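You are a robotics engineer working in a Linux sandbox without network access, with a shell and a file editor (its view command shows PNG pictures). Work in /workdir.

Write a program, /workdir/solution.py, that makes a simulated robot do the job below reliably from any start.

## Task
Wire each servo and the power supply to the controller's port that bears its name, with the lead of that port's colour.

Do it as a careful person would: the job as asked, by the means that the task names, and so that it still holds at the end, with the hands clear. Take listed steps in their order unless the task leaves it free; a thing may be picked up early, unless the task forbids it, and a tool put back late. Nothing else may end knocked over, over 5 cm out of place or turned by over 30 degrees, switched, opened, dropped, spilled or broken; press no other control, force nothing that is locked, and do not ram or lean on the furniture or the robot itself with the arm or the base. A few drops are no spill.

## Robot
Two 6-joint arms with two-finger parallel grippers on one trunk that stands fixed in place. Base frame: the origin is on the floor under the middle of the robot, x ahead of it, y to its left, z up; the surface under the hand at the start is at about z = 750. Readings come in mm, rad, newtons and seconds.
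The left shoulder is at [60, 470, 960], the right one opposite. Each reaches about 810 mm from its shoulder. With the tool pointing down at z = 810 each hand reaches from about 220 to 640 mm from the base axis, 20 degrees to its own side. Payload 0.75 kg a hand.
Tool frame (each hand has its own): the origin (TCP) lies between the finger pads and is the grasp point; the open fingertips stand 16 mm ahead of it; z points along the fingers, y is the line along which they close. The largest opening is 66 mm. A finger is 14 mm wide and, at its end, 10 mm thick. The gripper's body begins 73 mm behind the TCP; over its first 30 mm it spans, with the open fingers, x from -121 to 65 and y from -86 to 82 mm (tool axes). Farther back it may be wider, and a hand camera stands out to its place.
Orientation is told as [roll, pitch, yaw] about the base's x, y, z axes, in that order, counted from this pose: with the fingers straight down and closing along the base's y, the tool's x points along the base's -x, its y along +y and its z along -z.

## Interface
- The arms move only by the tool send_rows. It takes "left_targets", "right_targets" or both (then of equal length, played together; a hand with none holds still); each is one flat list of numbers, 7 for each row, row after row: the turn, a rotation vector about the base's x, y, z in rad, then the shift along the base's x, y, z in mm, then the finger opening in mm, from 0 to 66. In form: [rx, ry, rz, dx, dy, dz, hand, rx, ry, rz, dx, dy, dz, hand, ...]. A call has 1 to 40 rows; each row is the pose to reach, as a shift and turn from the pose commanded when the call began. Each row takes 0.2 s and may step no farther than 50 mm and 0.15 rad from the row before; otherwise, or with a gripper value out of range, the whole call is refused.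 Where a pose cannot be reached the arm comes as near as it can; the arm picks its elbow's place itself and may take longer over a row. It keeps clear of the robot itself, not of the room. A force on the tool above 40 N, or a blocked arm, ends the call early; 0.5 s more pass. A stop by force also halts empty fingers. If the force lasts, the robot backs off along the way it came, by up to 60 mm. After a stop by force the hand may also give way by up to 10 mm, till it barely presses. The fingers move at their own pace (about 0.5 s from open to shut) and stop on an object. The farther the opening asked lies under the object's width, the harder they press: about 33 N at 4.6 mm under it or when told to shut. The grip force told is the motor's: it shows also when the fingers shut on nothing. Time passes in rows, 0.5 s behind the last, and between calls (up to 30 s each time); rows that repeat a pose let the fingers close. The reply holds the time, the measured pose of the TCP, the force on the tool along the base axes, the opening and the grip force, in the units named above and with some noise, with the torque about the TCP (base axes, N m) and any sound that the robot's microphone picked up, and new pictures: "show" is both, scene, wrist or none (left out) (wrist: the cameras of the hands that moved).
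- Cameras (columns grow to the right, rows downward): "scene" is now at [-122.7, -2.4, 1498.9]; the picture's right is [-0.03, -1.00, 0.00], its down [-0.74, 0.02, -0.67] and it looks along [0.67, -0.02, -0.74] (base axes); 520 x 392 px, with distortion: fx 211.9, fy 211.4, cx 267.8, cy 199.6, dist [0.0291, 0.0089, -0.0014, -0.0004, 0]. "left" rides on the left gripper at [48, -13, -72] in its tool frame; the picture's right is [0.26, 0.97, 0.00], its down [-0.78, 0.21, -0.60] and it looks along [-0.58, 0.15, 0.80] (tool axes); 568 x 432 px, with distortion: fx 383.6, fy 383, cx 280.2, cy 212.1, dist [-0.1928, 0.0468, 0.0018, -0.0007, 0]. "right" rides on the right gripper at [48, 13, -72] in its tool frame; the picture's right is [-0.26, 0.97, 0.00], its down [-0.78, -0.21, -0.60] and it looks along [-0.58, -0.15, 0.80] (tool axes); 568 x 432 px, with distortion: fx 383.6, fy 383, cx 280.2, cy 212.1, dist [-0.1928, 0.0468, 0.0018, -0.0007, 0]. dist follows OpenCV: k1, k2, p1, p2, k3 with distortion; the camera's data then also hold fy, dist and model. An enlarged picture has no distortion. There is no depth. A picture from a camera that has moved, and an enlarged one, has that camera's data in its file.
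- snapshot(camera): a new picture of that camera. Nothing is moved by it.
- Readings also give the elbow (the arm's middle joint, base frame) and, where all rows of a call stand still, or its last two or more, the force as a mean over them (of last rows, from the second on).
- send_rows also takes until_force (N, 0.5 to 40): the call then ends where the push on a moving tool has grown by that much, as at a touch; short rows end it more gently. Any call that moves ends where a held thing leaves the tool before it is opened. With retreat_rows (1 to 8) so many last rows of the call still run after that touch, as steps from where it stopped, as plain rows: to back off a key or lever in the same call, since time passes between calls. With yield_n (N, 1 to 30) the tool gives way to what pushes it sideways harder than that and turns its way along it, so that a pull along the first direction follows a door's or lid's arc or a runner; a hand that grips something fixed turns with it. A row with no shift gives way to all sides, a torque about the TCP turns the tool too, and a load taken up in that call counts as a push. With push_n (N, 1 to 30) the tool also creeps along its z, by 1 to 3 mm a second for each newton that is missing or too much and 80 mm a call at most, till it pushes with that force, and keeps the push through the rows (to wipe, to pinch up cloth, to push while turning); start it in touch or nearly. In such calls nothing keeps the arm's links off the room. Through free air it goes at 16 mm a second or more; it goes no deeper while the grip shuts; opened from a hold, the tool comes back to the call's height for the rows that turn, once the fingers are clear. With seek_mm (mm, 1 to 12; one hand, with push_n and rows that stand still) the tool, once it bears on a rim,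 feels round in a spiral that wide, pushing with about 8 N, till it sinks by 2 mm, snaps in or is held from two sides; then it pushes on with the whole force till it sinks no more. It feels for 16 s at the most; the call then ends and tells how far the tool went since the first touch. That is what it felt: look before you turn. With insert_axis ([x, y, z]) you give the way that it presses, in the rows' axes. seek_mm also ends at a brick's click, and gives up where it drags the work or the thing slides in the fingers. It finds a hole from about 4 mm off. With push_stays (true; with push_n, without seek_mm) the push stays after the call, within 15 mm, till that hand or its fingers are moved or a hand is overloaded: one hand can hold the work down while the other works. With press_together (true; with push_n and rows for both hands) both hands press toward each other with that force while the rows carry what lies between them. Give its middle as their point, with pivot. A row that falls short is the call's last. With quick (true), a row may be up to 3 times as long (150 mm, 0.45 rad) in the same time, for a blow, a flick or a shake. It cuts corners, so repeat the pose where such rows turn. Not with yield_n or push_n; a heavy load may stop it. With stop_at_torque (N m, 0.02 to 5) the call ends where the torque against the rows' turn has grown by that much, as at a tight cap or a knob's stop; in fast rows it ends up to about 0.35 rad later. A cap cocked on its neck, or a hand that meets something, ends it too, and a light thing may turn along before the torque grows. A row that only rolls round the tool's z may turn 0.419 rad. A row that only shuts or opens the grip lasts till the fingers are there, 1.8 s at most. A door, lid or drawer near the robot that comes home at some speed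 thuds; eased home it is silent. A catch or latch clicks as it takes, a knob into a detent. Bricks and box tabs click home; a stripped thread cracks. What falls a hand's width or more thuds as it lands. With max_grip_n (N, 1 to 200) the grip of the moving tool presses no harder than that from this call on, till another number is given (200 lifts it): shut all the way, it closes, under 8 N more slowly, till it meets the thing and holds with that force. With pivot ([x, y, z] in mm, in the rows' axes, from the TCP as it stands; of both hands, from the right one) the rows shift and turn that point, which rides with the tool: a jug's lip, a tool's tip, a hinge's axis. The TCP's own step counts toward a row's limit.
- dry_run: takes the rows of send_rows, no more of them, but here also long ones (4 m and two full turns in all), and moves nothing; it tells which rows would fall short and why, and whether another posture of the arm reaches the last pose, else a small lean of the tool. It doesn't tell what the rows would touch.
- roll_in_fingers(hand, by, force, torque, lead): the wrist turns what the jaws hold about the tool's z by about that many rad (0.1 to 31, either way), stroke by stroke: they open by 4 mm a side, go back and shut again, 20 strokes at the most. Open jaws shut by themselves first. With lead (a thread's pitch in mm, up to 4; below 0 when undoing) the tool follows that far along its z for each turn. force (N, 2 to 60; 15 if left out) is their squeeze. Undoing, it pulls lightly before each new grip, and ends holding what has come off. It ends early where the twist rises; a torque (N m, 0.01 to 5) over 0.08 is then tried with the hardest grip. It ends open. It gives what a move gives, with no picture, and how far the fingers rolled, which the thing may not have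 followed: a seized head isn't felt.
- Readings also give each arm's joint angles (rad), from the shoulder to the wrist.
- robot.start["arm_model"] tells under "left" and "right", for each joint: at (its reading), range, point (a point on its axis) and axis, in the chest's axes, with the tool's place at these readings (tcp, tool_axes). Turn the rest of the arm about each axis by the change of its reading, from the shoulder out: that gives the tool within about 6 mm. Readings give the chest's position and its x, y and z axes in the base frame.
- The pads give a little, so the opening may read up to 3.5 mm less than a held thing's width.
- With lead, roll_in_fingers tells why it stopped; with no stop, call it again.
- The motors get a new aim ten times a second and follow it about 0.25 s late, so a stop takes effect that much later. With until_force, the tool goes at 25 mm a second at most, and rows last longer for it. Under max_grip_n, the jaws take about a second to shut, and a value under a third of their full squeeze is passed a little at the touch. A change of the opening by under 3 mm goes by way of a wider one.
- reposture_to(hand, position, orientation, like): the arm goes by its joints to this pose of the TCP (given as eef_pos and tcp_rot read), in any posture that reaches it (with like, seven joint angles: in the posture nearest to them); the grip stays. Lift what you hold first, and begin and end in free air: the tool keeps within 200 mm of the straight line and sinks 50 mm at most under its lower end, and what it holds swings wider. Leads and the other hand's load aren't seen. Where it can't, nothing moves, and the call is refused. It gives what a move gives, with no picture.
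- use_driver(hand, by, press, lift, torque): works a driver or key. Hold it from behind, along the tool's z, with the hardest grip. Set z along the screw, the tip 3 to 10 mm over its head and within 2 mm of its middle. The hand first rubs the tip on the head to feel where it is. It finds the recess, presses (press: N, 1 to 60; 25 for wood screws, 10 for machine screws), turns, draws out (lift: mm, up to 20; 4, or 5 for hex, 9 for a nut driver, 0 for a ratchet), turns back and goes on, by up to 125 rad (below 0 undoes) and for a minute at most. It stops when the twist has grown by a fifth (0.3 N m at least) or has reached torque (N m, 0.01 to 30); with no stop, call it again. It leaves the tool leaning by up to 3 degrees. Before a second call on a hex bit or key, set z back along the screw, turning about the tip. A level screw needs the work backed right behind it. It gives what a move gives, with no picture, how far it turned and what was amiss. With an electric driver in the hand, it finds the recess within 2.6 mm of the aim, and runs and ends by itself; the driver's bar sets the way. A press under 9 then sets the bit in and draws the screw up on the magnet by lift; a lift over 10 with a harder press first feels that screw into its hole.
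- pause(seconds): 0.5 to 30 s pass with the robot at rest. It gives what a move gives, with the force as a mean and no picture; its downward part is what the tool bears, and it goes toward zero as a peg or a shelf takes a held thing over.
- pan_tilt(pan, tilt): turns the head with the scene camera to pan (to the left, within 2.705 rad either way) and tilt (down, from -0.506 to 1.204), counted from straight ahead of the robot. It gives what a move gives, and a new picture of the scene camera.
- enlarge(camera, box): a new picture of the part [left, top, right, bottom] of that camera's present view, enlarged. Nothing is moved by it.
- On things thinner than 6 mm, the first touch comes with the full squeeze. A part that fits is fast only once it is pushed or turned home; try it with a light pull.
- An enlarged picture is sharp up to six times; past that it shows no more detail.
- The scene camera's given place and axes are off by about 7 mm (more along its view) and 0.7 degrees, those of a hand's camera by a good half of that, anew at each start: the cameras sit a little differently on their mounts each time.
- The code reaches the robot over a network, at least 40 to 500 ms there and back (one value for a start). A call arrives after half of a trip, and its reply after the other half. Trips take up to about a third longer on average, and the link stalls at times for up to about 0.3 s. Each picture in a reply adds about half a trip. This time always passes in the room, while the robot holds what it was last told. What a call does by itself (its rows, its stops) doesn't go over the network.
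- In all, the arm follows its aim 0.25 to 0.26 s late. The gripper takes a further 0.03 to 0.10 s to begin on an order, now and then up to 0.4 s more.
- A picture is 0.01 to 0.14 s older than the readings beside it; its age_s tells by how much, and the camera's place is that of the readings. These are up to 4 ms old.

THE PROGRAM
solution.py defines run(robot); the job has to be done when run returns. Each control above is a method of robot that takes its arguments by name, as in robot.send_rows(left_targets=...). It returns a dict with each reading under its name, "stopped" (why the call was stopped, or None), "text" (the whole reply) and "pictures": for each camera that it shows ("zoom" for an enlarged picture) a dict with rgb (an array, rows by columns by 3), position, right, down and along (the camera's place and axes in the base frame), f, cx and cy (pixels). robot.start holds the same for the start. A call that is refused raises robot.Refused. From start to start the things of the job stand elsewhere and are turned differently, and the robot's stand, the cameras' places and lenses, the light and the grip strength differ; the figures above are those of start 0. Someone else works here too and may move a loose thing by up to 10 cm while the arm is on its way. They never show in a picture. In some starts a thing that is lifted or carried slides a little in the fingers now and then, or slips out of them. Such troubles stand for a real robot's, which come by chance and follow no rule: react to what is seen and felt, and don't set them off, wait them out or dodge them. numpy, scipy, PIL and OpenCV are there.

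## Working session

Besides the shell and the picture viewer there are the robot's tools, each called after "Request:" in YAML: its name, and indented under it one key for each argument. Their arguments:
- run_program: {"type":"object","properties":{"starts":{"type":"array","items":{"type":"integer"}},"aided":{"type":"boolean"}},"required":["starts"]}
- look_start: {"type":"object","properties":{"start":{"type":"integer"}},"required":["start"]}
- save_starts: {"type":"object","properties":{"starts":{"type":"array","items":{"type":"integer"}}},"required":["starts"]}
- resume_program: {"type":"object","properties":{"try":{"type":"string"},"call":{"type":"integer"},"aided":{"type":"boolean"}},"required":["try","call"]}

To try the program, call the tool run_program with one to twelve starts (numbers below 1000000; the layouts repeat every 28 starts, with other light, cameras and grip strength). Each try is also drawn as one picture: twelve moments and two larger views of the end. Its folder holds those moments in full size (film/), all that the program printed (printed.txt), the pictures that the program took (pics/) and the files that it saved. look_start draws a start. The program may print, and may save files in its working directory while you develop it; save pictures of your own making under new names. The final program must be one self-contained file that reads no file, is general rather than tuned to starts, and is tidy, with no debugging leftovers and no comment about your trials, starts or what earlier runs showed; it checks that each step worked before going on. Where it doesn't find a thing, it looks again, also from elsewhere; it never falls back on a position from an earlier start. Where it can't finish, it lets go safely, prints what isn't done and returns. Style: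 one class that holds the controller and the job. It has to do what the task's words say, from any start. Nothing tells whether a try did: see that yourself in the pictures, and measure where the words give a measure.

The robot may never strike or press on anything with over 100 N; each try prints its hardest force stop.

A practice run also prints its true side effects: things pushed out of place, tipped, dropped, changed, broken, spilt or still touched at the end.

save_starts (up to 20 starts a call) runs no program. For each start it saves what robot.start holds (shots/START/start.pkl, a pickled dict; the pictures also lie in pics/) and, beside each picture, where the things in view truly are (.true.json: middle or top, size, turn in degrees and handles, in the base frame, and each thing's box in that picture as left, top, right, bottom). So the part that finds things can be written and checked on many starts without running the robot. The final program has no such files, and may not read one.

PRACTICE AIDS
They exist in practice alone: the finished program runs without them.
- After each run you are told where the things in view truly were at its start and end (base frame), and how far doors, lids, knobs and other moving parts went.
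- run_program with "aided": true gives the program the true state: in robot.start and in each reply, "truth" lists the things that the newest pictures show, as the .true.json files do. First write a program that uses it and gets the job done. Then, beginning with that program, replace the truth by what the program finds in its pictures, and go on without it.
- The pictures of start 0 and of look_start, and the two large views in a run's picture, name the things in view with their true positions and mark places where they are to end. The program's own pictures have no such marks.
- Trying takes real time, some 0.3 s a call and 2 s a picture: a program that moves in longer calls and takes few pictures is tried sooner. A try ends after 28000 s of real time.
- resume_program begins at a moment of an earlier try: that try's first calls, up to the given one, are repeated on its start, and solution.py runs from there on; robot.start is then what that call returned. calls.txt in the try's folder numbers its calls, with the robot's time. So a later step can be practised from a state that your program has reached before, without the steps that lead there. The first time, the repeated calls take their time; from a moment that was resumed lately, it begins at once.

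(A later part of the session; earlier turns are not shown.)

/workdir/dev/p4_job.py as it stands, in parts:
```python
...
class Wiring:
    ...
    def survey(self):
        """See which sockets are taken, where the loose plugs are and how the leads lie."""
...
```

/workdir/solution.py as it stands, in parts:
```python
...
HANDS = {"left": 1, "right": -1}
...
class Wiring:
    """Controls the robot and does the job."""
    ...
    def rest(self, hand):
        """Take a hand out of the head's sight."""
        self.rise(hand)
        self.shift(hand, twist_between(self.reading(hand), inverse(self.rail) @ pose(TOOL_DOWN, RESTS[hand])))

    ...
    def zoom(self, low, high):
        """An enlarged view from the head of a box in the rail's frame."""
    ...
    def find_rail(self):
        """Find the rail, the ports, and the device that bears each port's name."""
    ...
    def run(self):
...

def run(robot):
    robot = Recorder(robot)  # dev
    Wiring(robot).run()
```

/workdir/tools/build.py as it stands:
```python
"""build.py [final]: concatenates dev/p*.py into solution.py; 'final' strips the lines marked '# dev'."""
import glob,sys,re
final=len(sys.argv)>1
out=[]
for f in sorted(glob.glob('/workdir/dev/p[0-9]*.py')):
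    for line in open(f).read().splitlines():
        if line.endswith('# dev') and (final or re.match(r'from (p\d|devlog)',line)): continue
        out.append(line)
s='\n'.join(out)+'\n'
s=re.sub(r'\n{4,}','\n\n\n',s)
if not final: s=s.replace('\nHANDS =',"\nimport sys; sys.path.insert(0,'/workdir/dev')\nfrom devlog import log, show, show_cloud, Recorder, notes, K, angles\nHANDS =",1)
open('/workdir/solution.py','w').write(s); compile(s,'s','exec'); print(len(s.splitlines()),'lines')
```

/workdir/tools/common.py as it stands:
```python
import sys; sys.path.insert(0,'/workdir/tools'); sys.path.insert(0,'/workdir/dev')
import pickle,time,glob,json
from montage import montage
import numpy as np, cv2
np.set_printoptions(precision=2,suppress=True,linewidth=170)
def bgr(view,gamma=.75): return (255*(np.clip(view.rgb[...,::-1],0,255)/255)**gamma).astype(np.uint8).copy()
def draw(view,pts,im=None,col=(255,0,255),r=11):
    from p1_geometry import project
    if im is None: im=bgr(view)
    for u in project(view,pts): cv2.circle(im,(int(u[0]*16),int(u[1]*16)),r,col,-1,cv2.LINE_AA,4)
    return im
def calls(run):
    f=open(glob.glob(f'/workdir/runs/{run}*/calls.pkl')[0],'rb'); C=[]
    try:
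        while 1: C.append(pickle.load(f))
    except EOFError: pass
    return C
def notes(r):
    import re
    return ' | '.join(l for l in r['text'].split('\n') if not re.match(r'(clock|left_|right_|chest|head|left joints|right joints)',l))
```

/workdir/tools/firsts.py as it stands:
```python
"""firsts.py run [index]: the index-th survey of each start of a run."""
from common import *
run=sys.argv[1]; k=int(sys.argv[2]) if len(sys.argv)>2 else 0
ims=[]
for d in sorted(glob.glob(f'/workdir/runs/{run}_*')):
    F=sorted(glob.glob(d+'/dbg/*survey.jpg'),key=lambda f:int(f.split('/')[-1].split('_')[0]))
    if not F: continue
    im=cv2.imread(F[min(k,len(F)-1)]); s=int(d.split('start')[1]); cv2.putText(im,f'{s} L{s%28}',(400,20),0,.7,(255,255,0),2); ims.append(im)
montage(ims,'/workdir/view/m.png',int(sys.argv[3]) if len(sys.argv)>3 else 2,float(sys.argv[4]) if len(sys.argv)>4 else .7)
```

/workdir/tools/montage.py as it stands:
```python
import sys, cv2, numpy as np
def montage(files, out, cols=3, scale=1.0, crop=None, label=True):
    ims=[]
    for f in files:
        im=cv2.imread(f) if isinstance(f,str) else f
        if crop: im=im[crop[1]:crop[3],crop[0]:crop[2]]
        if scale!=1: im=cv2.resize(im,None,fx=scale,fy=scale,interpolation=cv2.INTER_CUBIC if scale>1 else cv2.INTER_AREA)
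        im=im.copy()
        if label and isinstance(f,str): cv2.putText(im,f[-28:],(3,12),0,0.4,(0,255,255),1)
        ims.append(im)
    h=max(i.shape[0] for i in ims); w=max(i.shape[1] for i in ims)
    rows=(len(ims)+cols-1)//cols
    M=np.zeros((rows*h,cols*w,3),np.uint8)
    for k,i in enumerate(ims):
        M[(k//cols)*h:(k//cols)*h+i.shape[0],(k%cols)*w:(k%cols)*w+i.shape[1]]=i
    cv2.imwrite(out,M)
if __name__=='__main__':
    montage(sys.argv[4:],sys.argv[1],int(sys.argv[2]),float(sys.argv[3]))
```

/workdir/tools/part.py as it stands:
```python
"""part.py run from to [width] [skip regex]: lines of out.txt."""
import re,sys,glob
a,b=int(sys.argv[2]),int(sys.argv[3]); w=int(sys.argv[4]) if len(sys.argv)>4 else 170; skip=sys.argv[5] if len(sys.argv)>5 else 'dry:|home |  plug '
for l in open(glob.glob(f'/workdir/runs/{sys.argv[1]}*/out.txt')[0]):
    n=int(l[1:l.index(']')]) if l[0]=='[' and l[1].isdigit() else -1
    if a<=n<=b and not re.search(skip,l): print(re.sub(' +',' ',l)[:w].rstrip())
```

```bash
cd /workdir/tools; python3 firsts.py 018 0 2 0.62; python3 sum.py 018 | cut -c1-260 | head -120
```

```text
== 018_start4200 All leads are plugged in. steps 21 failed 6 short: [-0.2, 0.3, -0.2, -0.2, -0.4, -0.0, -0.2, 0.1]
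[55] move L b-89,281>165 (11,0,0,1) 3.2 lay[-115. 800. 8.5] [ 0. 0. 90.6]
[88] move L g-100,167>63 (0,0,0,1,hi) 4.3 => drag L (0,0,0,'pinch') 4.7[ 25. -76.   0.] w=2.5
[130] move L g-75,92>63 (0,0,0,1) 3.5 lay[-160. 695. 8.5] [ 0. 0. 92.3]
[166] move L r-53,195>275 (22,-8,-15,0) 4.4 => move L (22,0,-15,0) 4.0 lay[-70. 905. 8.5] [-0.1 0. 92. ]
[202] conn R y-131,-78>-280 (13,0,15,0) 0.8 snap
[247] conn L y-131,138>-21 (23,0,-15,0) 0.6 => conn L (18,8,-15,0) 2.9 snap
[375] move L b-109,574>165 (0,0,0,1) 3.7 lay[-115. 800. 8.5] [ 0. 0. 86.]
[411] move L g-93,229>-175 (0,0,0,1) 4.5 lay[-130. 20. 8.5] [ 0. 0. -24.3]
[448] conn R g-132,21>-175 (18,0,15,0) 0.7 snap
[492] conn L g-184,207>63 (18,8,0,1) 0.8 snap
[536] conn L b-121,329>-63 (33,0,0,1) 1.0 [558]<left hand out of reach, approached as far as the arm can: row 10 (row > [558]!! the hand did not get where it was sent lay[-115. 350. 8.5] [ 0. 0. -54.2]
[583] conn L b-115,349>-63 (33,0,-15,0) 1.9 [600]<left hand out of reach, approached as far as the arm can: row 5 (row 5> [600]!! the hand did not get where it was sent lay[-100. 365. 8.5] [ 0. 0. -50.8]
[619] conn L b-100,364>-63 (33,0,0,1) 1.8 => conn L (33,0,-15,0) 1.9 [643]<left hand out of reach, approached as far as the arm can: row 5 (row 5> [643]!! the hand did not get where it was sent lay[-85. 365. 8.5] [ 0. 0. -46.6]
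[662] conn L b-86,364>-63 (33,0,0,1) 2.9 [680]<left hand out of reach, approached as far as the arm can: row 4 (row 4> [680]!! the hand did not get where it was sent lay[-115. 485. 8.5] [ 0. 0. -58.]
[700] conn L b-114,482>-63 (33,0,0,1) 1.5 [717]<left hand out of reach, approached as far as the arm can: row 5 (row 5> [717]!! the hand did not get where it was sent lay[-115. 500. 8.5] [ 0. 0. -30.7]
[755] conn L b-115,499>-63 (33,0,0,1) 1.7 [772]<left hand out of reach, approached as far as the arm can: row 5 (row 5> [772]!! the hand did not get where it was sent lay[-130. 560. 8.5] [ 0. 0. -42.8]
[796] conn L r-64,432>21 (18,0,0,1) 0.0 snap
[839] conn L r-136,413>275 (18,0,0,1) 0.8 snap
[895] conn L b-161,462>-63 (23,-8,-15,0) 2.3 snap [930]<left hand out of reach, approached as far as the arm can: row 2 (row 2>
[947] rese R b-18,-63>-63 (18,0,0,1) 0.0
[981] conn L b-184,311>165 (18,8,0,1) 0.8 => conn L (13,8,0,-3) 1.2 snap
== 018_start4201 Not done: the blue lead at its port, the red lead at its port, the green lead at its port, the green lead at its device, the blue lead at its device, the red lead at its device steps 40 failed 3 short: [None, -0.3, None, None, None, 0.3, None,
[57] move L g-97,192>63 (0,0,0,1) 3.5 lay[-115. 695. 8.5] [ 0. 0. 87.3]
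[91] move L b-170,270>166 (0,0,30,0) 4.6 lay[-160. 800. 8.5] [ 0. 0. -80.6]
[739] move L r-50,354>275 (0,0,0,1) 4.7 lay[-70. 800. 8.5] [ 0.2 0. 92.5]
[772] conn R y-116,-159>-281 (18,0,0,1) 0.8 snap
[817] conn L y-146,108>-21 (33,0,0,1) 0.4 snap
[861] move L g-94,226>-176 (0,0,0,1) 4.5 => move L (11,0,0,1) 4.4 lay[-130. -115. 8.5] [ 0. 0. -48.3] HIDDEN green
[902] conn R g-133,-118>-176 (18,0,15,0) 0.4 [921]<heard: thud, thud> snap HIDDEN green
[951] drag R g-209,-173>63 (0,0,0,'pinch') 16.2[ 99.7 -46.5   0. ] w=1.9 HIDDEN green
[984] drag R g-197,-222>63 (0,0,0,'pinch') 19.2[ 77.8 -77.8   0. ] w=2.6 HIDDEN green
[1017] drag R g-205,-277>63 (0,0,0,'pinch') 17.6[ 99.7 -46.5   0. ] w=2.7 HIDDEN green
[1059] drag R g-211,-247>63 (0,0,-25,'pinch') 20.6[ 84.3 -70.7  -0. ] => drag R (0,0,-50,'pinch') 21.6[ 77.8 -77.8  -0. ] w=2.5 HIDDEN green
[1093] drag R g-213,-249>63 (0,0,0,'pinch') 21.6[ 90.1 -63.1   0. ] => drag R (0,0,-25,'pinch') 21.4[109.6   9.6   0. ] w=2.7 HIDDEN green
[1130] drag R g-213,-223>63 (0,0,-25,'pinch') 23.7[ 84.3 -70.7   0. ] w=2.4 HIDDEN green
[1172] drag R g-207,-254>63 (0,0,0,'pinch') 23.0[ 84.3 -70.7   0. ] w=2.7 HIDDEN green
[1218] drag R g-179,-267>63 (0,0,-25,'pinch') 23.6[ 90.1 -63.1  -0. ] => drag R (0,0,-50,'pinch') 30.9[108.3  19.1   0. ] w=2.7 HIDDEN green
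[1264] drag R g-209,-238>63 (0,0,0,'pinch') 26.1[ 90.1 -63.1   0. ] w=2.3 HIDDEN green
[1309] drag R g-205,-236>63 (0,0,0,'pinch') 27.6[ 77.8 -77.8   0. ] => drag R (0,0,-25,'pinch') 27.8[109.6   9.6   0. ] w=2.7 HIDDEN green
[1351] drag R g-187,-233>63 (0,0,0,'pinch') 28.4[ 77.8 -77.8   0. ] => drag R (15,0,-25,'pinch') 34.4[ 77.8 -77.8  -0. ] w=2.7 HIDDEN green
[1386] drag R g-197,-259>63 (0,0,-25,'pinch') 28.4[ 90.1 -63.1   0. ] => drag R (-15,0,-25,'pinch') 33.8[ 84.3 -70.7   0. ] w=2.7 HIDDEN green
[1423] drag R g-185,-271>63 (0,0,-25,'pinch') 26.1[ 90.1 -63.1  -0. ] w=2.3 HIDDEN green
[1457] drag R g-171,-277>63 (0,0,0,'pinch') 29.8[ 84.3 -70.7   0. ] w=2.3 HIDDEN green
[1499] drag R g-183,-287>63 (0,0,0,'pinch') 29.9[ 95.3 -55.    0. ] => drag R (15,0,-25,'pinch') 33.9[ 77.8 -77.8   0. ] w=0.0 [1522]!! the fingers did not shut on the green cable alone HIDDEN green
[1537] drag R g-183,-286>63 (0,0,0,'pinch') 30.9[ 95.3 -55.    0. ] w=2.6 HIDDEN green
[1580] drag R g-163,-287>63 (0,0,0,'pinch') 31.7[ 95.3 -55.    0. ] => drag R (0,0,-25,'pinch') 35.1[ 77.8 -77.8   0. ] w=2.5 HIDDEN green
[1624] drag R g-189,-279>63 (15,0,-25,'pinch') 33.9[ 95.3 -55.   -0. ] w=2.8 HIDDEN green
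[1667] drag R g-189,-293>63 (0,0,0,'pinch') 33.6[ 99.7 -46.5   0. ] w=0.0 [1689]!! the fingers did not shut on the green cable alone HIDDEN green
[1704] drag R g-183,-282>63 (0,0,0,'pinch') 35.9[ 95.3 -55.    0. ] => drag R (0,0,25,'pinch') 40.4[ 77.8 -77.8   0. ] w=2.5 HIDDEN green
[1748] drag R g-167,-291>63 (0,0,0,'pinch') 34.5[ 95.3 -55.    0. ] w=2.2 HIDDEN green
[1791] drag R g-201,-293>63 (0,0,0,'pinch') 37.3[106.3 -28.5   0. ] w=2.5 HIDDEN green
[1832] drag R g-183,-291>63 (0,0,-25,'pinch') 38.8[ 99.7 -46.5   0. ] w=2.8 HIDDEN green
[1876] drag R g-188,-304>63 (0,0,0,'pinch') 38.5[108.3 -19.1   0. ] => drag R (0,0,-25,'pinch') 41.0[ 99.7 -46.5  -0. ] w=0.0 [1896]!! the fingers did not shut on the green cable alone HIDDEN green
[1911] drag R g-184,-251>63 (0,0,-25,'pinch') 41.8[ 77.8 -77.8  -0. ] => drag R (0,0,0,'pinch') 42.9[ 77.8 -77.8   0. ] w=2.3 HIDDEN green
[1953] rese R g-17,-176>-176 (18,0,0,1) 0.0 => rese R (23,0,0,1) 0.1 HIDDEN green
[1986] drag R g-159,-265>63 (0,0,0,'pinch') 41.5[ 84.3 -70.7   0. ] w=2.4 [2010]<heard: pop> HIDDEN green
[2020] drag R g-191,-235>-176 (0,0,0,'pinch') 19.9[ 74.5 -80.9   0. ] w=2.3 HIDDEN green
[2052] drag R g-167,-304>-176 (0,0,0,'pinch') 18.8[103.7 -36.7   0. ] => drag R (-15,0,0,'pinch') 23.1[103.7 -36.7   0. ] w=2.2 HIDDEN green
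[2089] drag R g-191,-306>-176 (0,0,0,'pinch') 20.0[108.8 -16.2   0. ] w=2.4 HIDDEN green
[2123] drag R g-207,-307>-176 (0,0,0,'pinch') 20.8[104.8 -33.6   0. ] w=3.0 HIDDEN green
[2155] drag R g-177,-319>-176 (0,0,0,'pinch') 21.7[102.7 -39.5   0. ] w=2.4 HIDDEN green
[2189] drag R g-151,-326>-176 (0,0,0,'pinch') 24.1[100.  -45.9   0. ] => drag R (-15,0,0,'pinch') 26.6[109.6  -8.9   0. ] w=2.5 HIDDEN green
== 018_start4203 Not done: the blue lead at its port, the blue lead at its device steps 13 failed 1 short: [None, -0.2, -0.2, -0.4, None, 0.1, -0.1, 0.0]
[55] move L g-76,258>63 (0,0,0,1) 3.5 lay[-115. 695. 8.5] [ 0. 0. 93.1]
[88] move L b-163,136>165 (11,0,-15,0) 3.6 => move L (11,0,0,1) 3.6 lay[-160. 800. 8.5] [ 0. 0. 85.7]
[128] move L r-57,348>275 (0,0,0,1) 3.8 lay[-70. 860. 8.5] [-0.3 0. 92.9]
[170] conn R y-26,-267>-280 (23,8,45,0,hi) 5.2 => conn R (28,8,45,0,hi) 5.5 [192]!! a plug slipped out of the fingers
[203] conn R y-42,-275>-280 (18,8,0,1) 1.2 snap
[250] conn R y-52,103>-21 (33,0,-15,0) 1.4 snap
[299] move L g-93,229>-175 (22,0,0,1) 4.2 lay[-130. 5. 8.5] [ 0. 0. -27.3]
[334] conn R g-131,2>-175 (18,0,15,0) 0.4 snap
[383] move L b-172,651>165 (0,0,0,1) 3.5 lay[-160. 800. 8.5] [ 0. 0. 88.3]
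[416] conn L g-108,238>63 (28,0,0,1) 0.8 => conn L (33,0,0,1) 0.7 snap
[462] move L b-136,334>-63 (22,0,0,1) 4.3 lay[-130. 95. 8.5] [0. 0. 2.9] [487]<heard: thud, thud>
[500] conn L r-62,394>21 (33,0,0,-7) 1.9 snap
[548] conn L r-163,406>275 (18,0,0,1) 0.0 snap
== 018_start4205 All leads are plugged in. steps 14 failed 0 short: [-0.5, -0.3, -0.4, 0.2, -0.4, -0.6, -0.1, -0.3]
[58] move L b-172,135>165 (0,0,0,1) 3.5 lay[-160. 800. 8.5] [ 0. 0. 88.8]
[94] move L g-77,149>63 (0,0,0,1) 3.5 lay[-115. 695. 8.5] [ 0. 0. 94.8]
[133] move L r-32,293>275 (33,-8,-45,0) 6.8 lay[-70. 905. 8.5] [ 0.5 0. 89.4]
[171] conn R y-113,-164>-280 (18,0,0,1) 0.6 snap
[225] conn R y-157,107>-21 (18,0,0,1) 0.0 snap
[275] move L g42,472>-175 (22,0,0,1) 4.2 => move L (22,0,0,-7) 4.9 lay[-130. 5. 8.5] [ 0. 0. -55.6]
[310] conn R g-133,2>-175 (13,0,0,-3) 0.6 snap
[360] conn L g-156,232>63 (23,0,-15,0) 1.3 => conn L (23,8,0,6,hi) 4.8 snap
[409] move L r-87,296>275 (0,0,0,1) 3.5 lay[-70. 905. 8.5] [ 0.2 0. 85.4]
[443] move L b-168,332>-63 (33,0,0,1) 4.6 lay[-85. 20. 8.5] [ 0. 0. -26.1]
[481] conn R b-87,18>-63 (18,0,0,1) 0.2 snap
[537] conn L b-185,319>165 (18,0,0,1) 0.0 snap
[579] conn L r-61,458>21 (33,0,0,1) 0.8 snap
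[628] conn L r-169,408>275 (18,0,0,1) 0.1 snap
== 018_start4208 Not done: the blue lead at its port, the yellow lead at its port, the blue lead at its device, the yellow lead at its device steps 26 failed 3 short: [None, None, 0.1, -0.3, None, -0.3, None, -0.1]
[58] move L r-46,270>275 (22,-8,0,1) 4.0 => move L (11,-8,0,1) 4.0 lay[-115. 905. 8.5] [ 2.6 0. 86.8]
[97] move L b-67,499>165 (11,0,0,1) 3.5 => move L (0,0,0,6) 4.1 lay[-70. 800. 8.5] [ 0. 0. 86.7]
[133] move L g-102,500>63 (22,0,0,1,hi) 4.0 => drag L (0,0,0,'pinch') 8.4[ 62.5 -90.5   0. ] [156]!! the hand did not get where it was sent [161]<heard: thud, thud, thud, thud>
[170] move L g-101,500>63 (22,0,0,1,hi) 4.0 w=16.6 lay[-160. 695. 8.5] [180. 0. 89.8]
[218] move L g-125,231>-175 (11,0,0,1) 4.3 lay[-130. 20. 8.5] [ 0. 0. -39.9]
[256] move L g-153,471>63 (22,0,0,6) 3.8 => move L (-12,0,0,6) 4.5 lay[-145. 695. 8.5] [ 0. 0. 90.9]
[298] move L g-147,232>-175 (11,0,0,1) 5.3 lay[-160. 5. 8.5] [ 0. 0. -47.5]
[336] move L g-152,458>63 (22,0,0,6) 4.9 => drag L (0,0,0,'pinch') 5.2[ 54.4 -95.6   0. ] [357]<stopped in row 5 (left hand): the force on the tool passed its limit a> [358]!! the hand did not get where it was sent [359]<stopped in row 1 (left hand): the force
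[372] move L g-140,457>63 (22,0,0,6) 3.7 => move L (-12,0,0,6) 4.1 lay[-145. 695. 8.5] [ 0. 0. 85.6]
[419] drag L g-157,277>-175 (0,0,0,'pinch') 6.0[49.7 23.6  0. ] w=2.5
[455] move L g-109,254>-175 (11,0,0,1) 7.2 lay[-130. 5. 8.5] [ 0. 0. -35.3]
[491] conn R g-132,1>-175 (18,0,15,0) 0.6 snap
[549] move L r-182,648>275 (33,0,0,1) 3.4 => move L (22,0,0,1) 3.4 lay[-115. 905. 8.5] [-0.1 0. 88.2] [571]<heard: thud> [572]<heard: thud>
[590] conn L g-127,228>63 (28,0,0,1) 0.8 => conn L (33,0,0,1) 0.8 snap
[640] move L r-135,494>21 (33,0,-15,0) 4.4 lay[-85. -25. 8.5] [ 0.1 0. -32.3]
[678] move L r-178,411>275 (22,0,0,1) 3.1 lay[-115. 905. 8.5] [-0.3 0. 90.7] [696]<heard: pop, pop>
[712] conn R g-31,-56>-175 (23,0,30,0) 1.6 snap
[767] conn L g-30,138>63 (33,0,0,1) 0.7 [799]NOSNAP [816]NOSNAP [833]NOSNAP [840]!! the green plug did not go in lay[-85. 65. 8.5] [0. 0. 0.3]
[862] conn L g-85,65>63 (33,0,0,1) 0.7 snap
[910] move L r-92,444>21 (22,0,0,1) 4.9 lay[-100. 5. 8.5] [ -0.6 0. -38.2]
[947] move L r-166,445>275 (22,0,0,1) 3.1 lay[-115. 905. 8.5] [-0.6 0. 87. ]
[989] move L r-126,440>21 (22,0,0,1) 5.9 lay[-115. 5. 8.5] [ -0.6 0. -28.4]
[1029] move L r-186,435>275 (22,0,0,1) 3.1 lay[-115. 905. 8.5] [-0.3 0. 86.9]
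[1065] move L r-130,442>21 (33,0,0,1) 7.9 lay[-85. -10. 8.5] [ -0.6 0. -27.8]
[1098] conn R r-86,-11>21 (33,0,0,1) 0.8 snap
[1145] conn L r-165,398>275 (18,0,0,1) 0.0 snap
== 018_start4209 All leads are plugged in. steps 16 failed 0 short: [-0.1, -0.1, -0.2, -0.1, -0.3, -0.1, -0.1, -0.0]
```

View /workdir/view/m.png

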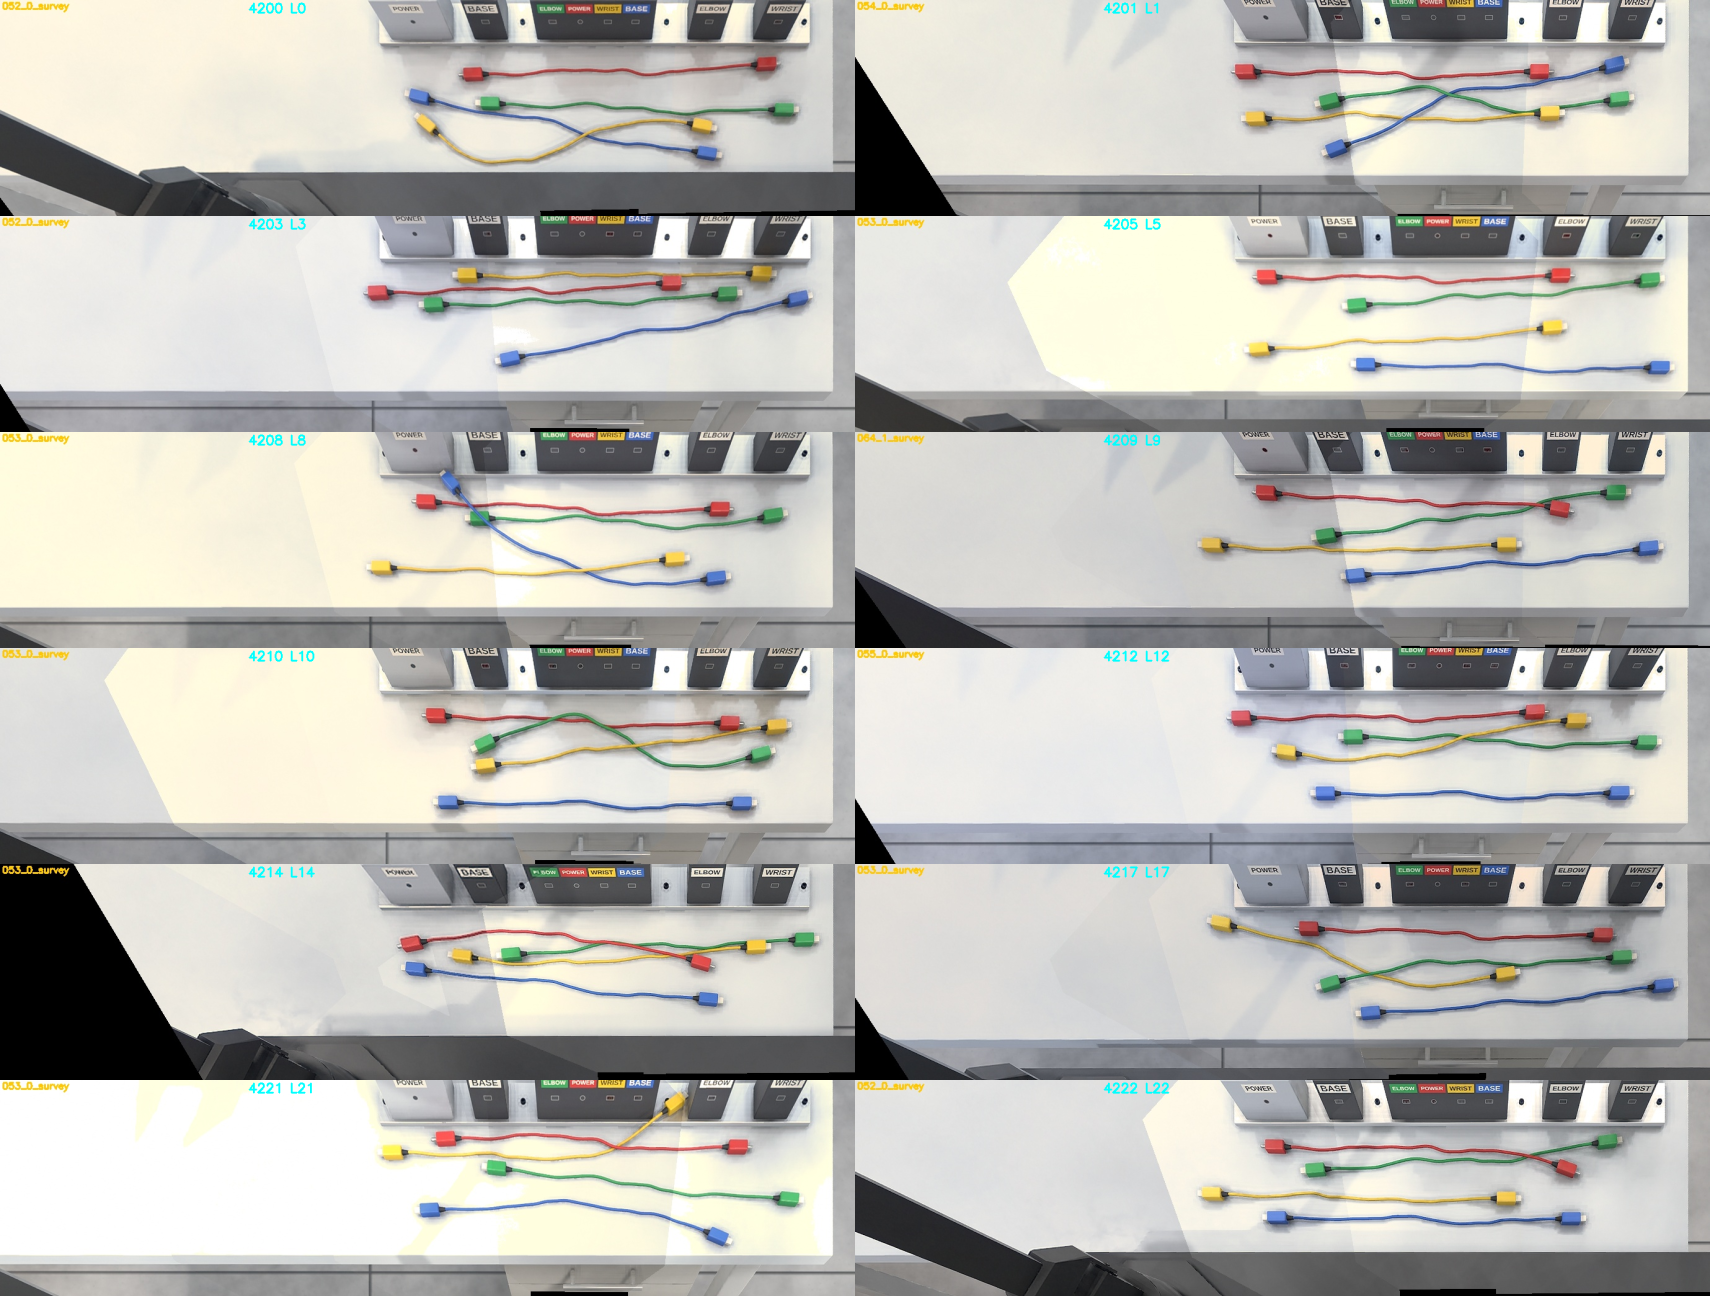

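```bash
cd /workdir/tools; python3 - <<'E'
from common import *
ims=[]
for s,a,b in ((4205,120,410),(4200,160,450),(4203,160,390)):
    F=sorted(glob.glob(f'/workdir/runs/018_start{s}/dbg/*survey.jpg'),key=lambda f:int(f.split('/')[-1].split('_')[0]))
    F=[f for f in F if a<=int(f.split('/')[-1].split('_')[0])<=b][:6]
    ims+=[cv2.imread(f) for f in F]
    print(len(F))
montage(ims,'/workdir/view/m.png',2,.55)
E
python3 sum.py 018 | cut -c1-230 | sed -n '120,200p'
```

```text
6
6
6
== 018_start4209 All leads are plugged in. steps 16 failed 0 short: [-0.1, -0.1, -0.2, -0.1, -0.3, -0.1, -0.1, -0.0]
 [34]fingers0.41
[69] move L b-165,150>165 (22,0,0,1) 3.1 lay[-160. 800. 8.5] [ 0. 0. 95.4]
[105] move L g-101,198>63 (11,0,0,1) 3.2 lay[-115. 695. 8.5] [ 0. 0. 97.1]
[140] move L r-43,301>275 (33,-8,-15,0) 5.5 => move L (11,-8,0,1) 5.6 lay[-70. 785. 8.5] [ 4.1 0. 85. ]
[181] move L y-115,-90>-281 (22,0,0,1) 4.1 lay[-130. -160. 8.5] [ 0. 0. -45.6]
[217] conn R y-129,-161>-281 (18,0,15,0) 0.4 snap
[269] conn L y-155,108>-21 (18,0,0,1) 0.0 snap
[317] move L g-51,229>-176 (0,0,0,1) 4.8 lay[-160. -40. 8.5] [ 0. 0. -2.7]
[352] move L r-102,609>275 (11,0,0,1) 4.2 lay[-70. 770. 8.5] [-0.3 0. 81.2]
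[392] move L g-162,-9>-176 (11,0,0,1) 5.3 lay[-130. -145. 8.5] [ 0. 0. -33.2]
[429] conn R g-130,-146>-176 (23,0,0,1) 0.3 snap
[477] conn L g-106,242>63 (18,0,0,1) 0.0 snap
[526] move L r-88,654>275 (11,0,0,1) 4.2 => move L (22,0,0,1) 4.1 lay[-70. 830. 8.5] [-0.1 0. 79.5]
[561] conn L b-168,327>-63 (28,0,0,1) 0.3 snap
[604] conn L b-194,315>165 (18,0,0,1) 0.2 snap
[648] conn L r-104,363>21 (18,0,0,1) 0.0 snap
[693] conn L r-165,405>275 (18,0,0,1) 0.8 snap
== 018_start4210 All leads are plugged in. steps 18 failed 2 short: [-0.2, -0.0, -0.3, -0.3, -0.5, -0.4, 0.3, 0.3]
[56] move L b-182,235>165 (11,0,0,1) 3.2 lay[-160. 800. 8.5] [ 0. 0. 89.7]
[91] move L g-88,176>63 (0,0,0,1) 3.7 lay[-115. 695. 8.5] [ 0. 0. 98.9]
[125] move L r-43,266>275 (22,-8,0,1) 4.1 lay[-70. 905. 8.5] [ 0.3 0. 90.1]
[163] conn R y-78,-177>-280 (18,0,15,0) 0.4 snap
[211] conn L y-131,137>-21 (33,0,-30,0,hi) 3.5 => conn R (33,0,-30,0,hi) 3.5 w=0.0 [341]!! the fingers did not shut squarely on the yellow plug
[354] move L y-131,137>-21 (22,0,0,1) 4.6 => conn R (28,0,-30,0,hi) 4.6 w=0.1 [439]!! the fingers did not shut squarely on the yellow plug
[451] move L y-128,133>-21 (22,0,0,1) 4.3 => drag L (0,0,0,'pinch') 5.4[-66.9 -87.3   0. ] w=2.7
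[537] move L g-102,544>63 (22,0,0,1) 3.2 lay[-115. 695. 8.5] [ 0. 0. 91.6]
[571] conn R y-195,49>-21 (28,0,15,0) 1.5 snap
[621] move L g-129,233>-175 (11,0,0,1) 4.3 lay[-160. -10. 8.5] [ 0. 0. -33.8]
[657] conn R g-164,-10>-175 (18,0,15,0) 0.7 snap
[708] move L b-174,651>165 (0,0,0,1) 3.6 lay[-160. 800. 8.5] [ 0. 0. 85.7]
[741] conn L g-110,228>63 (23,0,0,1) 0.1 snap
[787] move L b-144,336>-63 (33,0,0,1) 4.3 lay[-100. -100. 8.5] [ 0. 0. -55.9]
[824] conn R b-98,-100>-63 (28,0,15,0) 0.7 => conn R (18,0,0,1) 0.7 snap
[874] conn L b-167,312>165 (18,0,0,1) 0.0 snap
[916] conn L r-65,441>21 (33,0,0,1) 0.5 snap
[961] conn L r-152,406>275 (18,0,0,1) 0.2 snap
== 018_start4212 Not done: the blue lead at its port, the blue lead at its device steps 21 failed 0 short: [None, 0.3, -0.2, -0.1, None, -0.2, -0.2, -0.1]
[58] move L b-168,200>165 (11,0,0,1) 3.4 lay[-160. 800. 8.5] [ 0. 0. 89.8]
[99] move L r-47,335>275 (11,-8,0,1) 4.0 lay[-70. 905. 8.5] [ 0.3 0. 91.8]
[140] move L g-77,155>63 (0,0,0,1) 4.0 lay[-115. 695. 8.5] [ 0. 0. 90.2]
[178] conn R y-58,-137>-280 (13,8,0,-3) 1.5 snap
[232] conn R y-131,138>-21 (28,0,-15,0) 0.7 => conn R (28,0,0,1) 0.8 snap
[288] move R g-137,83>-175 (-12,0,15,0) 4.2 lay[-130. 20. 8.5] [ 0. 0. -59.]
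[328] conn R g-127,22>-175 (13,0,0,-3) 0.6 snap
[378] conn R g-150,212>63 (33,0,0,1) 1.3 snap
[422] move L b-162,332>-63 (0,0,0,1) 4.5 lay[-145. 140. 8.5] [ 0. 0. -0.8] [445]<heard: thud, thud>
[458] move L r-62,439>21 (22,0,0,1) 4.1 lay[-130. 110. 8.5] [ -0.2 0. -15.6]
[494] move L r-184,526>275 (22,0,0,1) 3.1 lay[-70. 905. 8.5] [-0.1 -0. 95.9]
[528] move L r-89,443>21 (22,0,0,1) 5.1 lay[-130. 95. 8.5] [ 0. -0. -18.2]
[568] move L r-180,512>275 (22,0,0,-3) 4.4 lay[-70. 905. 8.5] [-0.2 0. 93.6]
[605] drag L r-87,485>21 (0,0,0,'pinch') 5.7[-16.5  30.9   0. ] w=2.6
[639] move L r-114,468>21 (22,0,0,1) 7.1 lay[-130. 95. 8.5] [ -0.2 0. -20.2]
[679] drag L r-193,469>275 (15,0,0,'pinch') 4.6[107.2 -24.7   0. ] w=2.6
[710] move L r-75,493>275 (22,0,0,1) 3.1 lay[-70. 905. 8.5] [-0.1 0. 87.3]
[752] drag L r-92,504>21 (0,0,0,'pinch') 8.0[-9.1 33.8  0. ] [763]<stopped in row 1 (left hand): the force on the tool passed its limit a> w=2.5
[785] move L r-97,473>21 (22,0,0,1) 9.1 lay[-130. 95. 8.5] [ -0.1 0. -25.1]
[820] conn R r-131,93>21 (23,0,15,0) 0.8 snap
[869] conn L r-189,403>275 (18,0,0,1) 0.0 snap
== 018_start4214 Not done: the blue lead at its port, the red lead at its port, the green lead at its port, the green lead at its device, the red lead at its device, the blue lead at its device steps 40 failed 19 short: [None, -0.
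[56] move L b-102,286>165 (11,0,0,1) 3.4 lay[-160. 800. 8.5] [ 0. 0. 83.9] HIDDEN blue
[92] move L g-79,133>63 (0,0,0,1,hi) 4.2 => drag L (0,0,0,'pinch') 5.0[-77.5 -19.8   0. ] w=2.4 HIDDEN blue
[138] move L g-162,116>63 (0,0,-15,0) 4.0 lay[-115. 695. 8.5] [ 0. 0. 96.7] HIDDEN blue
[176] move L r-61,307>275 (22,0,-15,0,hi) 4.7 => drag L (0,0,0,'pinch') 6.0[-79.9  -4.3   0. ] w=6.0 [206]!! the fingers did not shut on the red cable alone HIDDEN blue
[220] move L r-59,312>275 (22,0,-15,0) 4.0 => move L (33,0,0,-7) 4.3 [233]!! the hand did not get where it was sent HIDDEN blue
[247] move L r-62,311>275 (33,0,-15,0) 5.0 => move L (22,0,-15,0) 5.2 lay[-70. 905. 8.5] [ 0.2 0. 92.7] HIDDEN red HIDDEN blue
[290] conn R y-94,-137>-280 (18,0,0,1) 1.0 snap HIDDEN red HIDDEN blue
[345] move L g-107,556>63 (-12,0,0,1) 3.8 lay[-115. 695. 8.5] [ 0. 0. 91.3] HIDDEN red HIDDEN blue
[381] conn L y-93,134>-21 (18,0,0,1) 0.2 snap HIDDEN red HIDDEN blue
[431] conn L g-79,228>-175 (33,8,0,-3) 2.9 [448]<left hand out of reach, approached as far as the arm can: row 8 (row 8> [448]!! the hand did not get where it was sent lay[ -85. -100. 8.5] [ 0. 0. -11.7] [451]<left hand out of rea
[542] drag L g-88,200>-175 (0,0,50,'pinch') 5.2[-55.   -0.7   0. ] [544]<left hand out of reach, approached as far as the arm can: row 4 (row 4> [544]!! the hand did not get where it was sent [548]<left hand out of reach, approach
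[658] drag L g-97,229>-175 (0,0,50,'pinch') 6.8[-30.5  17.1   0. ] [660]<left hand out of reach, approached as far as the arm can: row 2 (row 2> [660]!! the hand did not get where it was sent [664]<left hand out of reach, approach
[909] move L g-78,156>-175 (0,8,30,0) 8.3 [910]<left hand out of reach, approached as far as the arm can: row 6 (row 6> [911]<left hand out of reach, approached as far as the arm can: row 4 (row 4> [941]<left hand out of reach, ap
[1199] move L g-78,156>-175 (0,8,30,0) 9.3 [1200]<left hand out of reach, approached as far as the arm can: row 8 (row 8> [7633]!! there is no place to lay the green plug [13847]!! in recover there is no place to lay the green plu
[13953] drag L g-102,185>-175 (0,0,50,'pinch') 9.0[15.4 31.4  0. ] [13955]<left hand out of reach, approached as far as the arm can: row 4 (row 4> [13955]!! the hand did not get where it was sent [13959]<left hand out of reach, ap
[13968] move L g-105,605>63 (0,0,0,1) 3.6 [13970]<left hand out of reach, approached as far as the arm can: row 3 (row 3> [13970]!! the hand did not get where it was sent [13974]<left hand out of reach, approached as far as the ar
[13984] move L g-105,605>63 (0,0,0,-3) 4.9 [13986]<left hand out of reach, approached as far as the arm can: row 3 (row 3> [13986]!! the hand did not get where it was sent [13990]<left hand out of reach, approached as far as the a
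[14269] move L b-160,332>-63 (0,0,-30,0) 5.6 [14271]<left hand out of reach, approached as far as the arm can: row 1 (row 1> [14271]!! the hand did not get where it was sent [14275]<left hand out of reach, approached as far as the
[14471] drag L b-158,367>-63 (-15,0,25,'pinch') 6.5[20.2 28.6  0. ] => move L (0,0,0,1,hi) 6.2 [14632]<left hand out of reach, approached as far as the arm can: row 2 (row 2> [14638]<left hand out of reach, approached as far as th
[14775] move L b-98,309>-63 (0,0,0,1) 6.1 [14777]<left hand out of reach, approached as far as the arm can: row 2 (row 2> [14777]!! the hand did not get where it was sent [14781]<left hand out of reach, approached as far as the ar
[14913] drag L b-112,341>-63 (-15,0,0,'pinch') 7.6[39.2 38.6  0. ] [15034]<left hand out of reach, approached as far as the arm can: row 3 (row 3> [15034]!! the hand did not get where it was sent [15038]<left hand out of reach, ap
```

View /workdir/view/m.png

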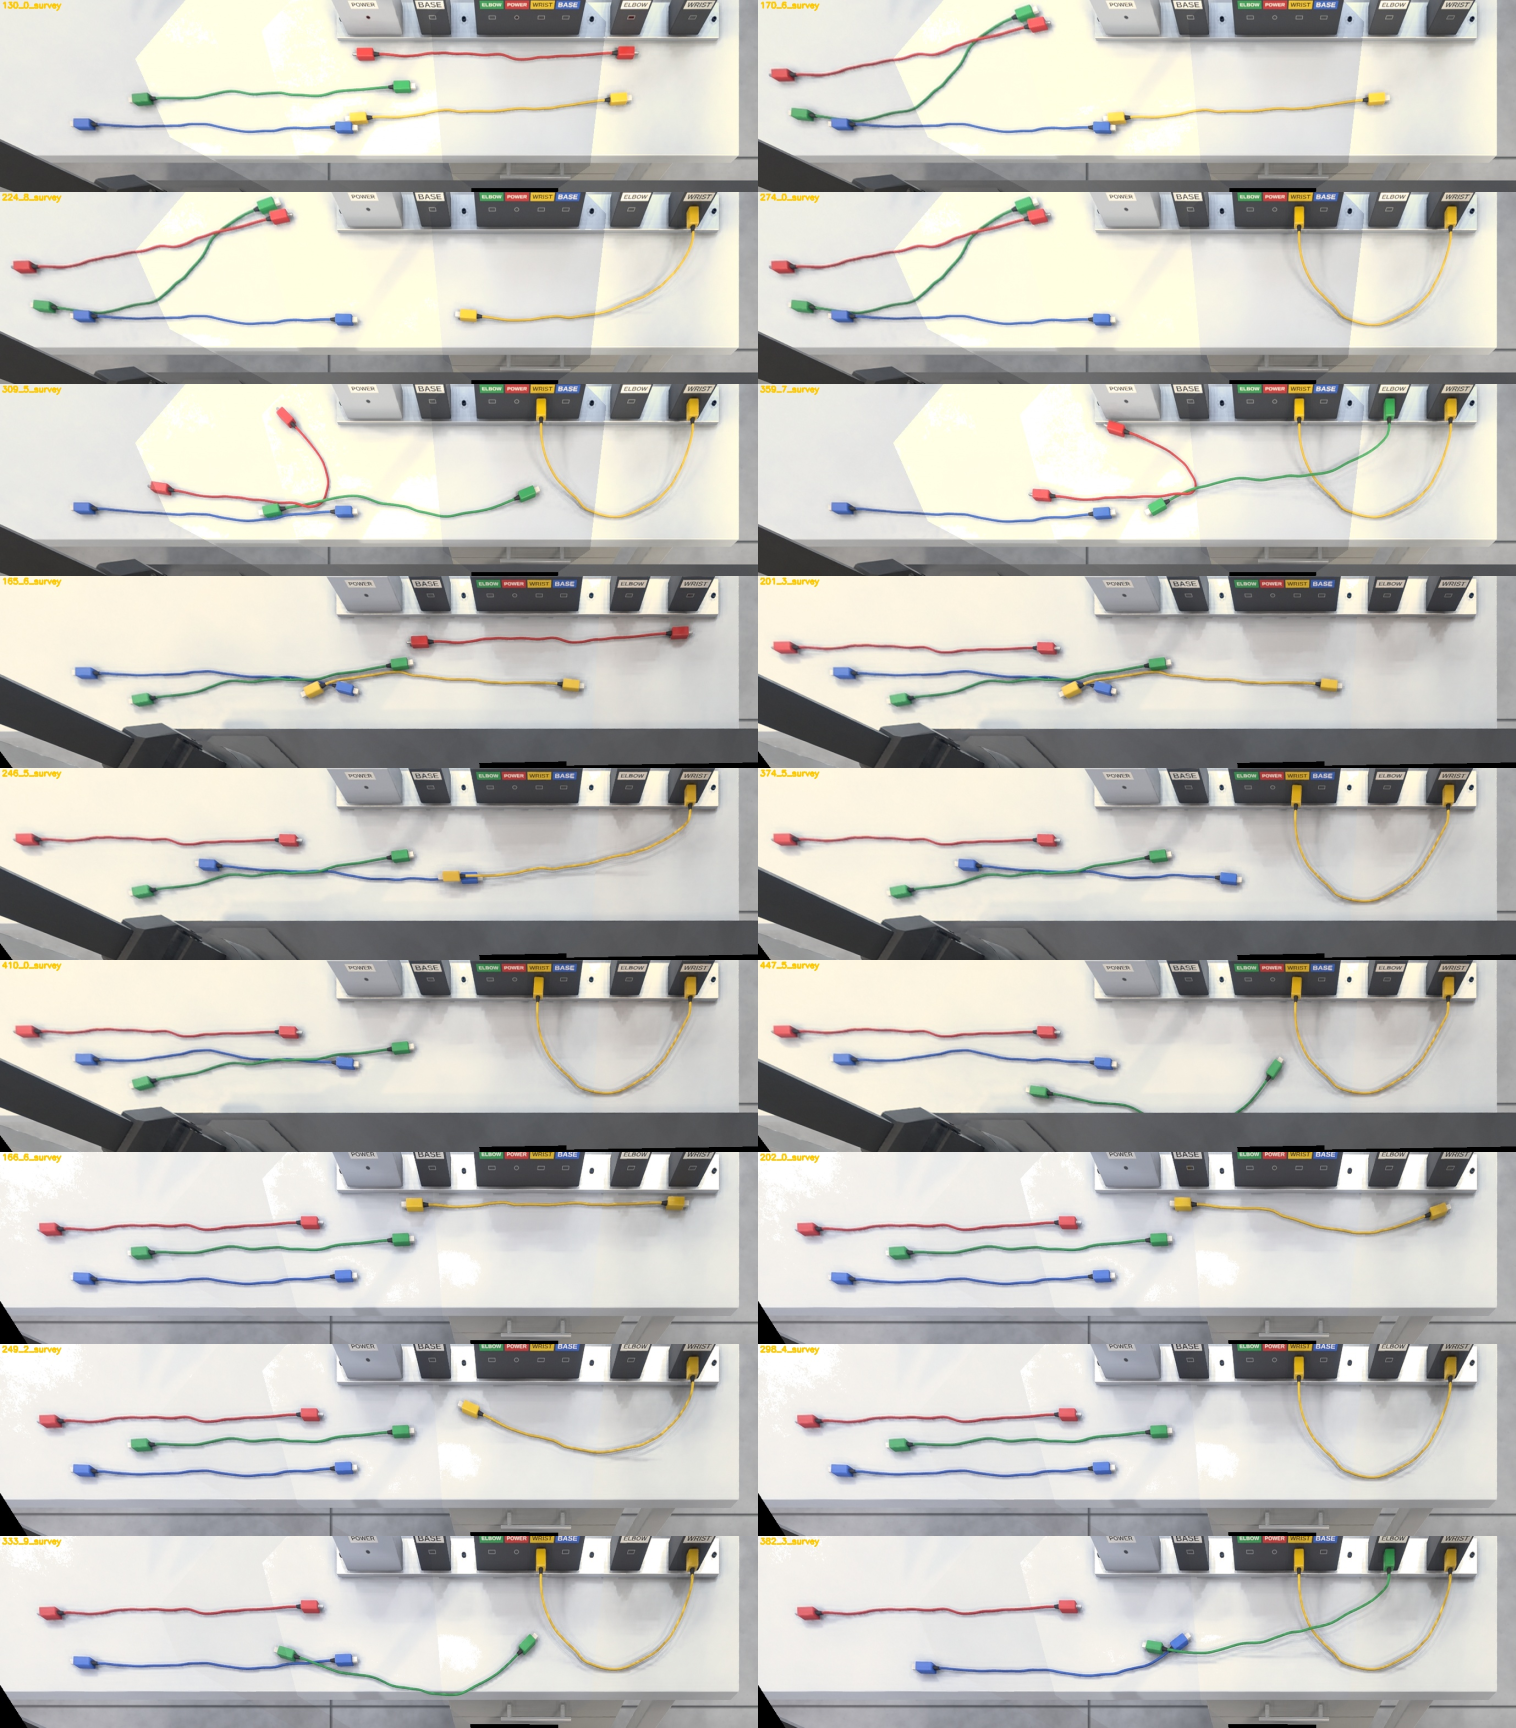

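```bash
cd /workdir/tools; python3 part.py 018_start4205 133 170 200; python3 - <<'E'
from common import *
C=calls('018_start4205')
for i in range(148,168):
    k,kw,r=C[i]
    if k=='send_rows': print(i,len(kw['left_targets'])//7,r['clock'],r['left_eef_pos'],r['left_tcp_rot'],r['left_joint angles'] if 'left_joint angles' in r else [x for x in r if 'joint' in x])
E
```

```text
[133] option move_plug red [-31.6 293.4] left (33, -8, -45, 0, False) 6.85
[133] STEP move_plug left red [-31.6 293.4 6.3] -> 275.2 (33, -8, -45, 0, False) 6.85 t 203.5
[134] go left [-66. 270.6 145. ] n 0 miss [-1.5 -1.1 -0.3 2.6 -6.8 0.5] F [-3.1, 3.7, 1.0]
[136] go left [-66. 270.6 68.4] n 1 miss [ 0.1 0.4 0. -0.2 0.9 0.5] F [-0.1, -0.3, 3.2]
[138] see red [-31.9 294.4 6.9] [ 0.6 -0.4 90.7] 72 1.0
[141] option move_plug red [-31.9 294.4] left (33, -8, -45, 0, False) 6.83
[142] go left [-66.2 271.6 68.4] n 0 miss [-0.1 -0.3 0.4 2.1 1.3 2.5] F [-0.1, -1.4, 0.9]
[142] DO move_plug left red [-31.9 294.4 6.9] -> 275.2 (33, -8, -45, 0, False) 6.83
[144] run_up left [-46.2 284.8 32.7] gain 1 miss [ 0.5 0.3 0.4 -0.4 1.2 -1.1] F [-1.2, 0.4, 2.7]
[146] see red [-31.9 293.8 7.4] [ 0.5 -0.2 90.7] 73 1.0
[148] go left [-39.4 288.9 20.2] n 1 miss [-0.4 -0.3 -0. 0.8 -0. 0.5] F [-8.4, 4.9, 7.3]
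[149] closed 14.9 before [-0.8 -0.8 15.6] [29.6 17.8 47.3]
[151] go left [-51. 278.1 46.2] n 1 miss [-0.4 -0.2 -0. -0.1 -1. 1. ] F [3.8, -4.5, -5.1]
[153] held [-2.3 0. 14.5] [ 0.1 24.2 -0.1] 11 0.0 at [-42.8 285.1 34.7] w 14.9
[153] held [-7.4 -0. 20.7] [-0.5 27.9 -1.9] 27 0.93 at [-37.2 290.3 32.4] w 14.9
[154] lay down at [-70. 905. 8.5] [ 0.5 0. 89.4] tool [-69.7 888.8 23.3] 4.46
[155] go left [-88.6 279. 52. ] n 0 miss [ 0.3 0.1 0.3 -1. 2.1 -2.5] F [3.4, -3.2, -3.9]
[156] go left [-69.7 479. 53.8] n 0 miss [-0.6 0.4 0.1 4.1 3. -3.5] F [-1.9, 1.2, -1.6]
[158] go left [-69.7 888.8 53.8] n 1 miss [ 0.1 0.2 -0.2 -0.2 -1.5 -0.1] F [-2.0, -1.9, 1.2]
[159] go left [-69.7 888.8 38.3] n 0 miss [-0.2 0.6 -0.2 -1.3 -2.9 -2.9] F [0.1, -0.1, 2.3]
[160] go left [-69.7 888.8 23.3] n 0 miss [-0.2 -0.4 -0.1 0.7 -0.2 -1.1] F [0.2, -0.5, 3.4]
148 3 233.4 [435.6, 254.2, 770.0] [-0.136, -0.574, 0.871] [0.777, 0.597, 0.0, 1.89, -0.904, 0.77, 2.311]
149 3 234.7 [438.8, 252.7, 771.6] [-0.145, -0.579, 0.871] [0.777, 0.599, 0.0, 1.883, -0.913, 0.77, 2.314]
150 7 236.7 [424.8, 246.3, 786.5] [-0.131, -0.575, 0.871] [0.81, 0.553, 0.0, 1.897, -0.859, 0.813, 2.288]
151 5 238.3 [424.7, 244.2, 795.5] [-0.136, -0.58, 0.866] [0.815, 0.531, 0.0, 1.899, -0.85, 0.827, 2.271]
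155 7 242.2 [387.9, 241.8, 805.0] [-0.141, -0.578, 0.864] [0.89, 0.457, 0.0, 2.0, -0.846, 0.838, 2.342]
156 12 245.2 [398.7, 440.1, 807.2] [0.016, -0.494, 1.576] [0.347, 0.4, 0.0, 2.044, -0.559, 0.976, 2.309]
157 16 248.9 [404.6, 847.9, 802.9] [0.009, -0.459, 1.581] [-0.695, 0.607, 0.0, 1.649, -0.59, 0.677, 1.316]
158 4 250.3 [402.3, 855.4, 802.7] [0.011, -0.477, 1.583] [-0.705, 0.614, 0.0, 1.642, -0.616, 0.67, 1.328]
159 6 252.1 [403.3, 856.9, 790.0] [0.003, -0.482, 1.588] [-0.705, 0.644, 0.0, 1.642, -0.646, 0.641, 1.367]
160 6 253.9 [401.2, 854.3, 773.1] [0.023, -0.484, 1.577] [-0.7, 0.679, 0.0, 1.649, -0.689, 0.625, 1.414]
161 3 255.3 [401.6, 854.3, 772.7] [0.021, -0.485, 1.574] [-0.7, 0.679, 0.0, 1.651, -0.693, 0.62, 1.414]
162 6 257.1 [397.3, 841.1, 777.6] [0.051, -0.464, 1.566] [-0.682, 0.651, 0.0, 1.679, -0.668, 0.656, 1.401]
163 7 259.1 [406.7, 832.2, 819.5] [0.014, -0.487, 1.581] [-0.654, 0.552, 0.0, 1.696, -0.634, 0.7, 1.382]
164 9 261.4 [395.9, 830.1, 890.5] [0.023, -0.482, 1.574] [-0.665, 0.398, 0.0, 1.681, -0.532, 0.845, 1.227]
165 20 266.0 [263.6, 802.6, 1017.9] [-0.056, -0.007, 0.017] [-1.04, 0.138, 0.0, 1.538, 0.035, 1.51, -1.026]
```

```bash
cd /workdir; cp -r dev dev_v3; python3 tools/build.py; python3 - <<'E'
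s=open('/workdir/solution.py').read()
s=s[:s.index('def run(robot):')]+'''def run(robot):
    import pickle
    w=Wiring(robot)
    for hand in HANDS: w.rest(hand)
    w.find_rail()
    views=[w.zoom((-250, y - 170, 0), (15, y + 170, 55)) for y in range(-250, 600, 270)]
    pickle.dump(dict(views=[{**vars(v),'rgb':v.rgb.astype(np.float16)} for v in views],sockets=[vars(s) for s in w.sockets],rail=w.rail),open('views.pkl','wb'))
'''
open('/workdir/solution.py','w').write(s)
E
```

```text
1451 lines
```

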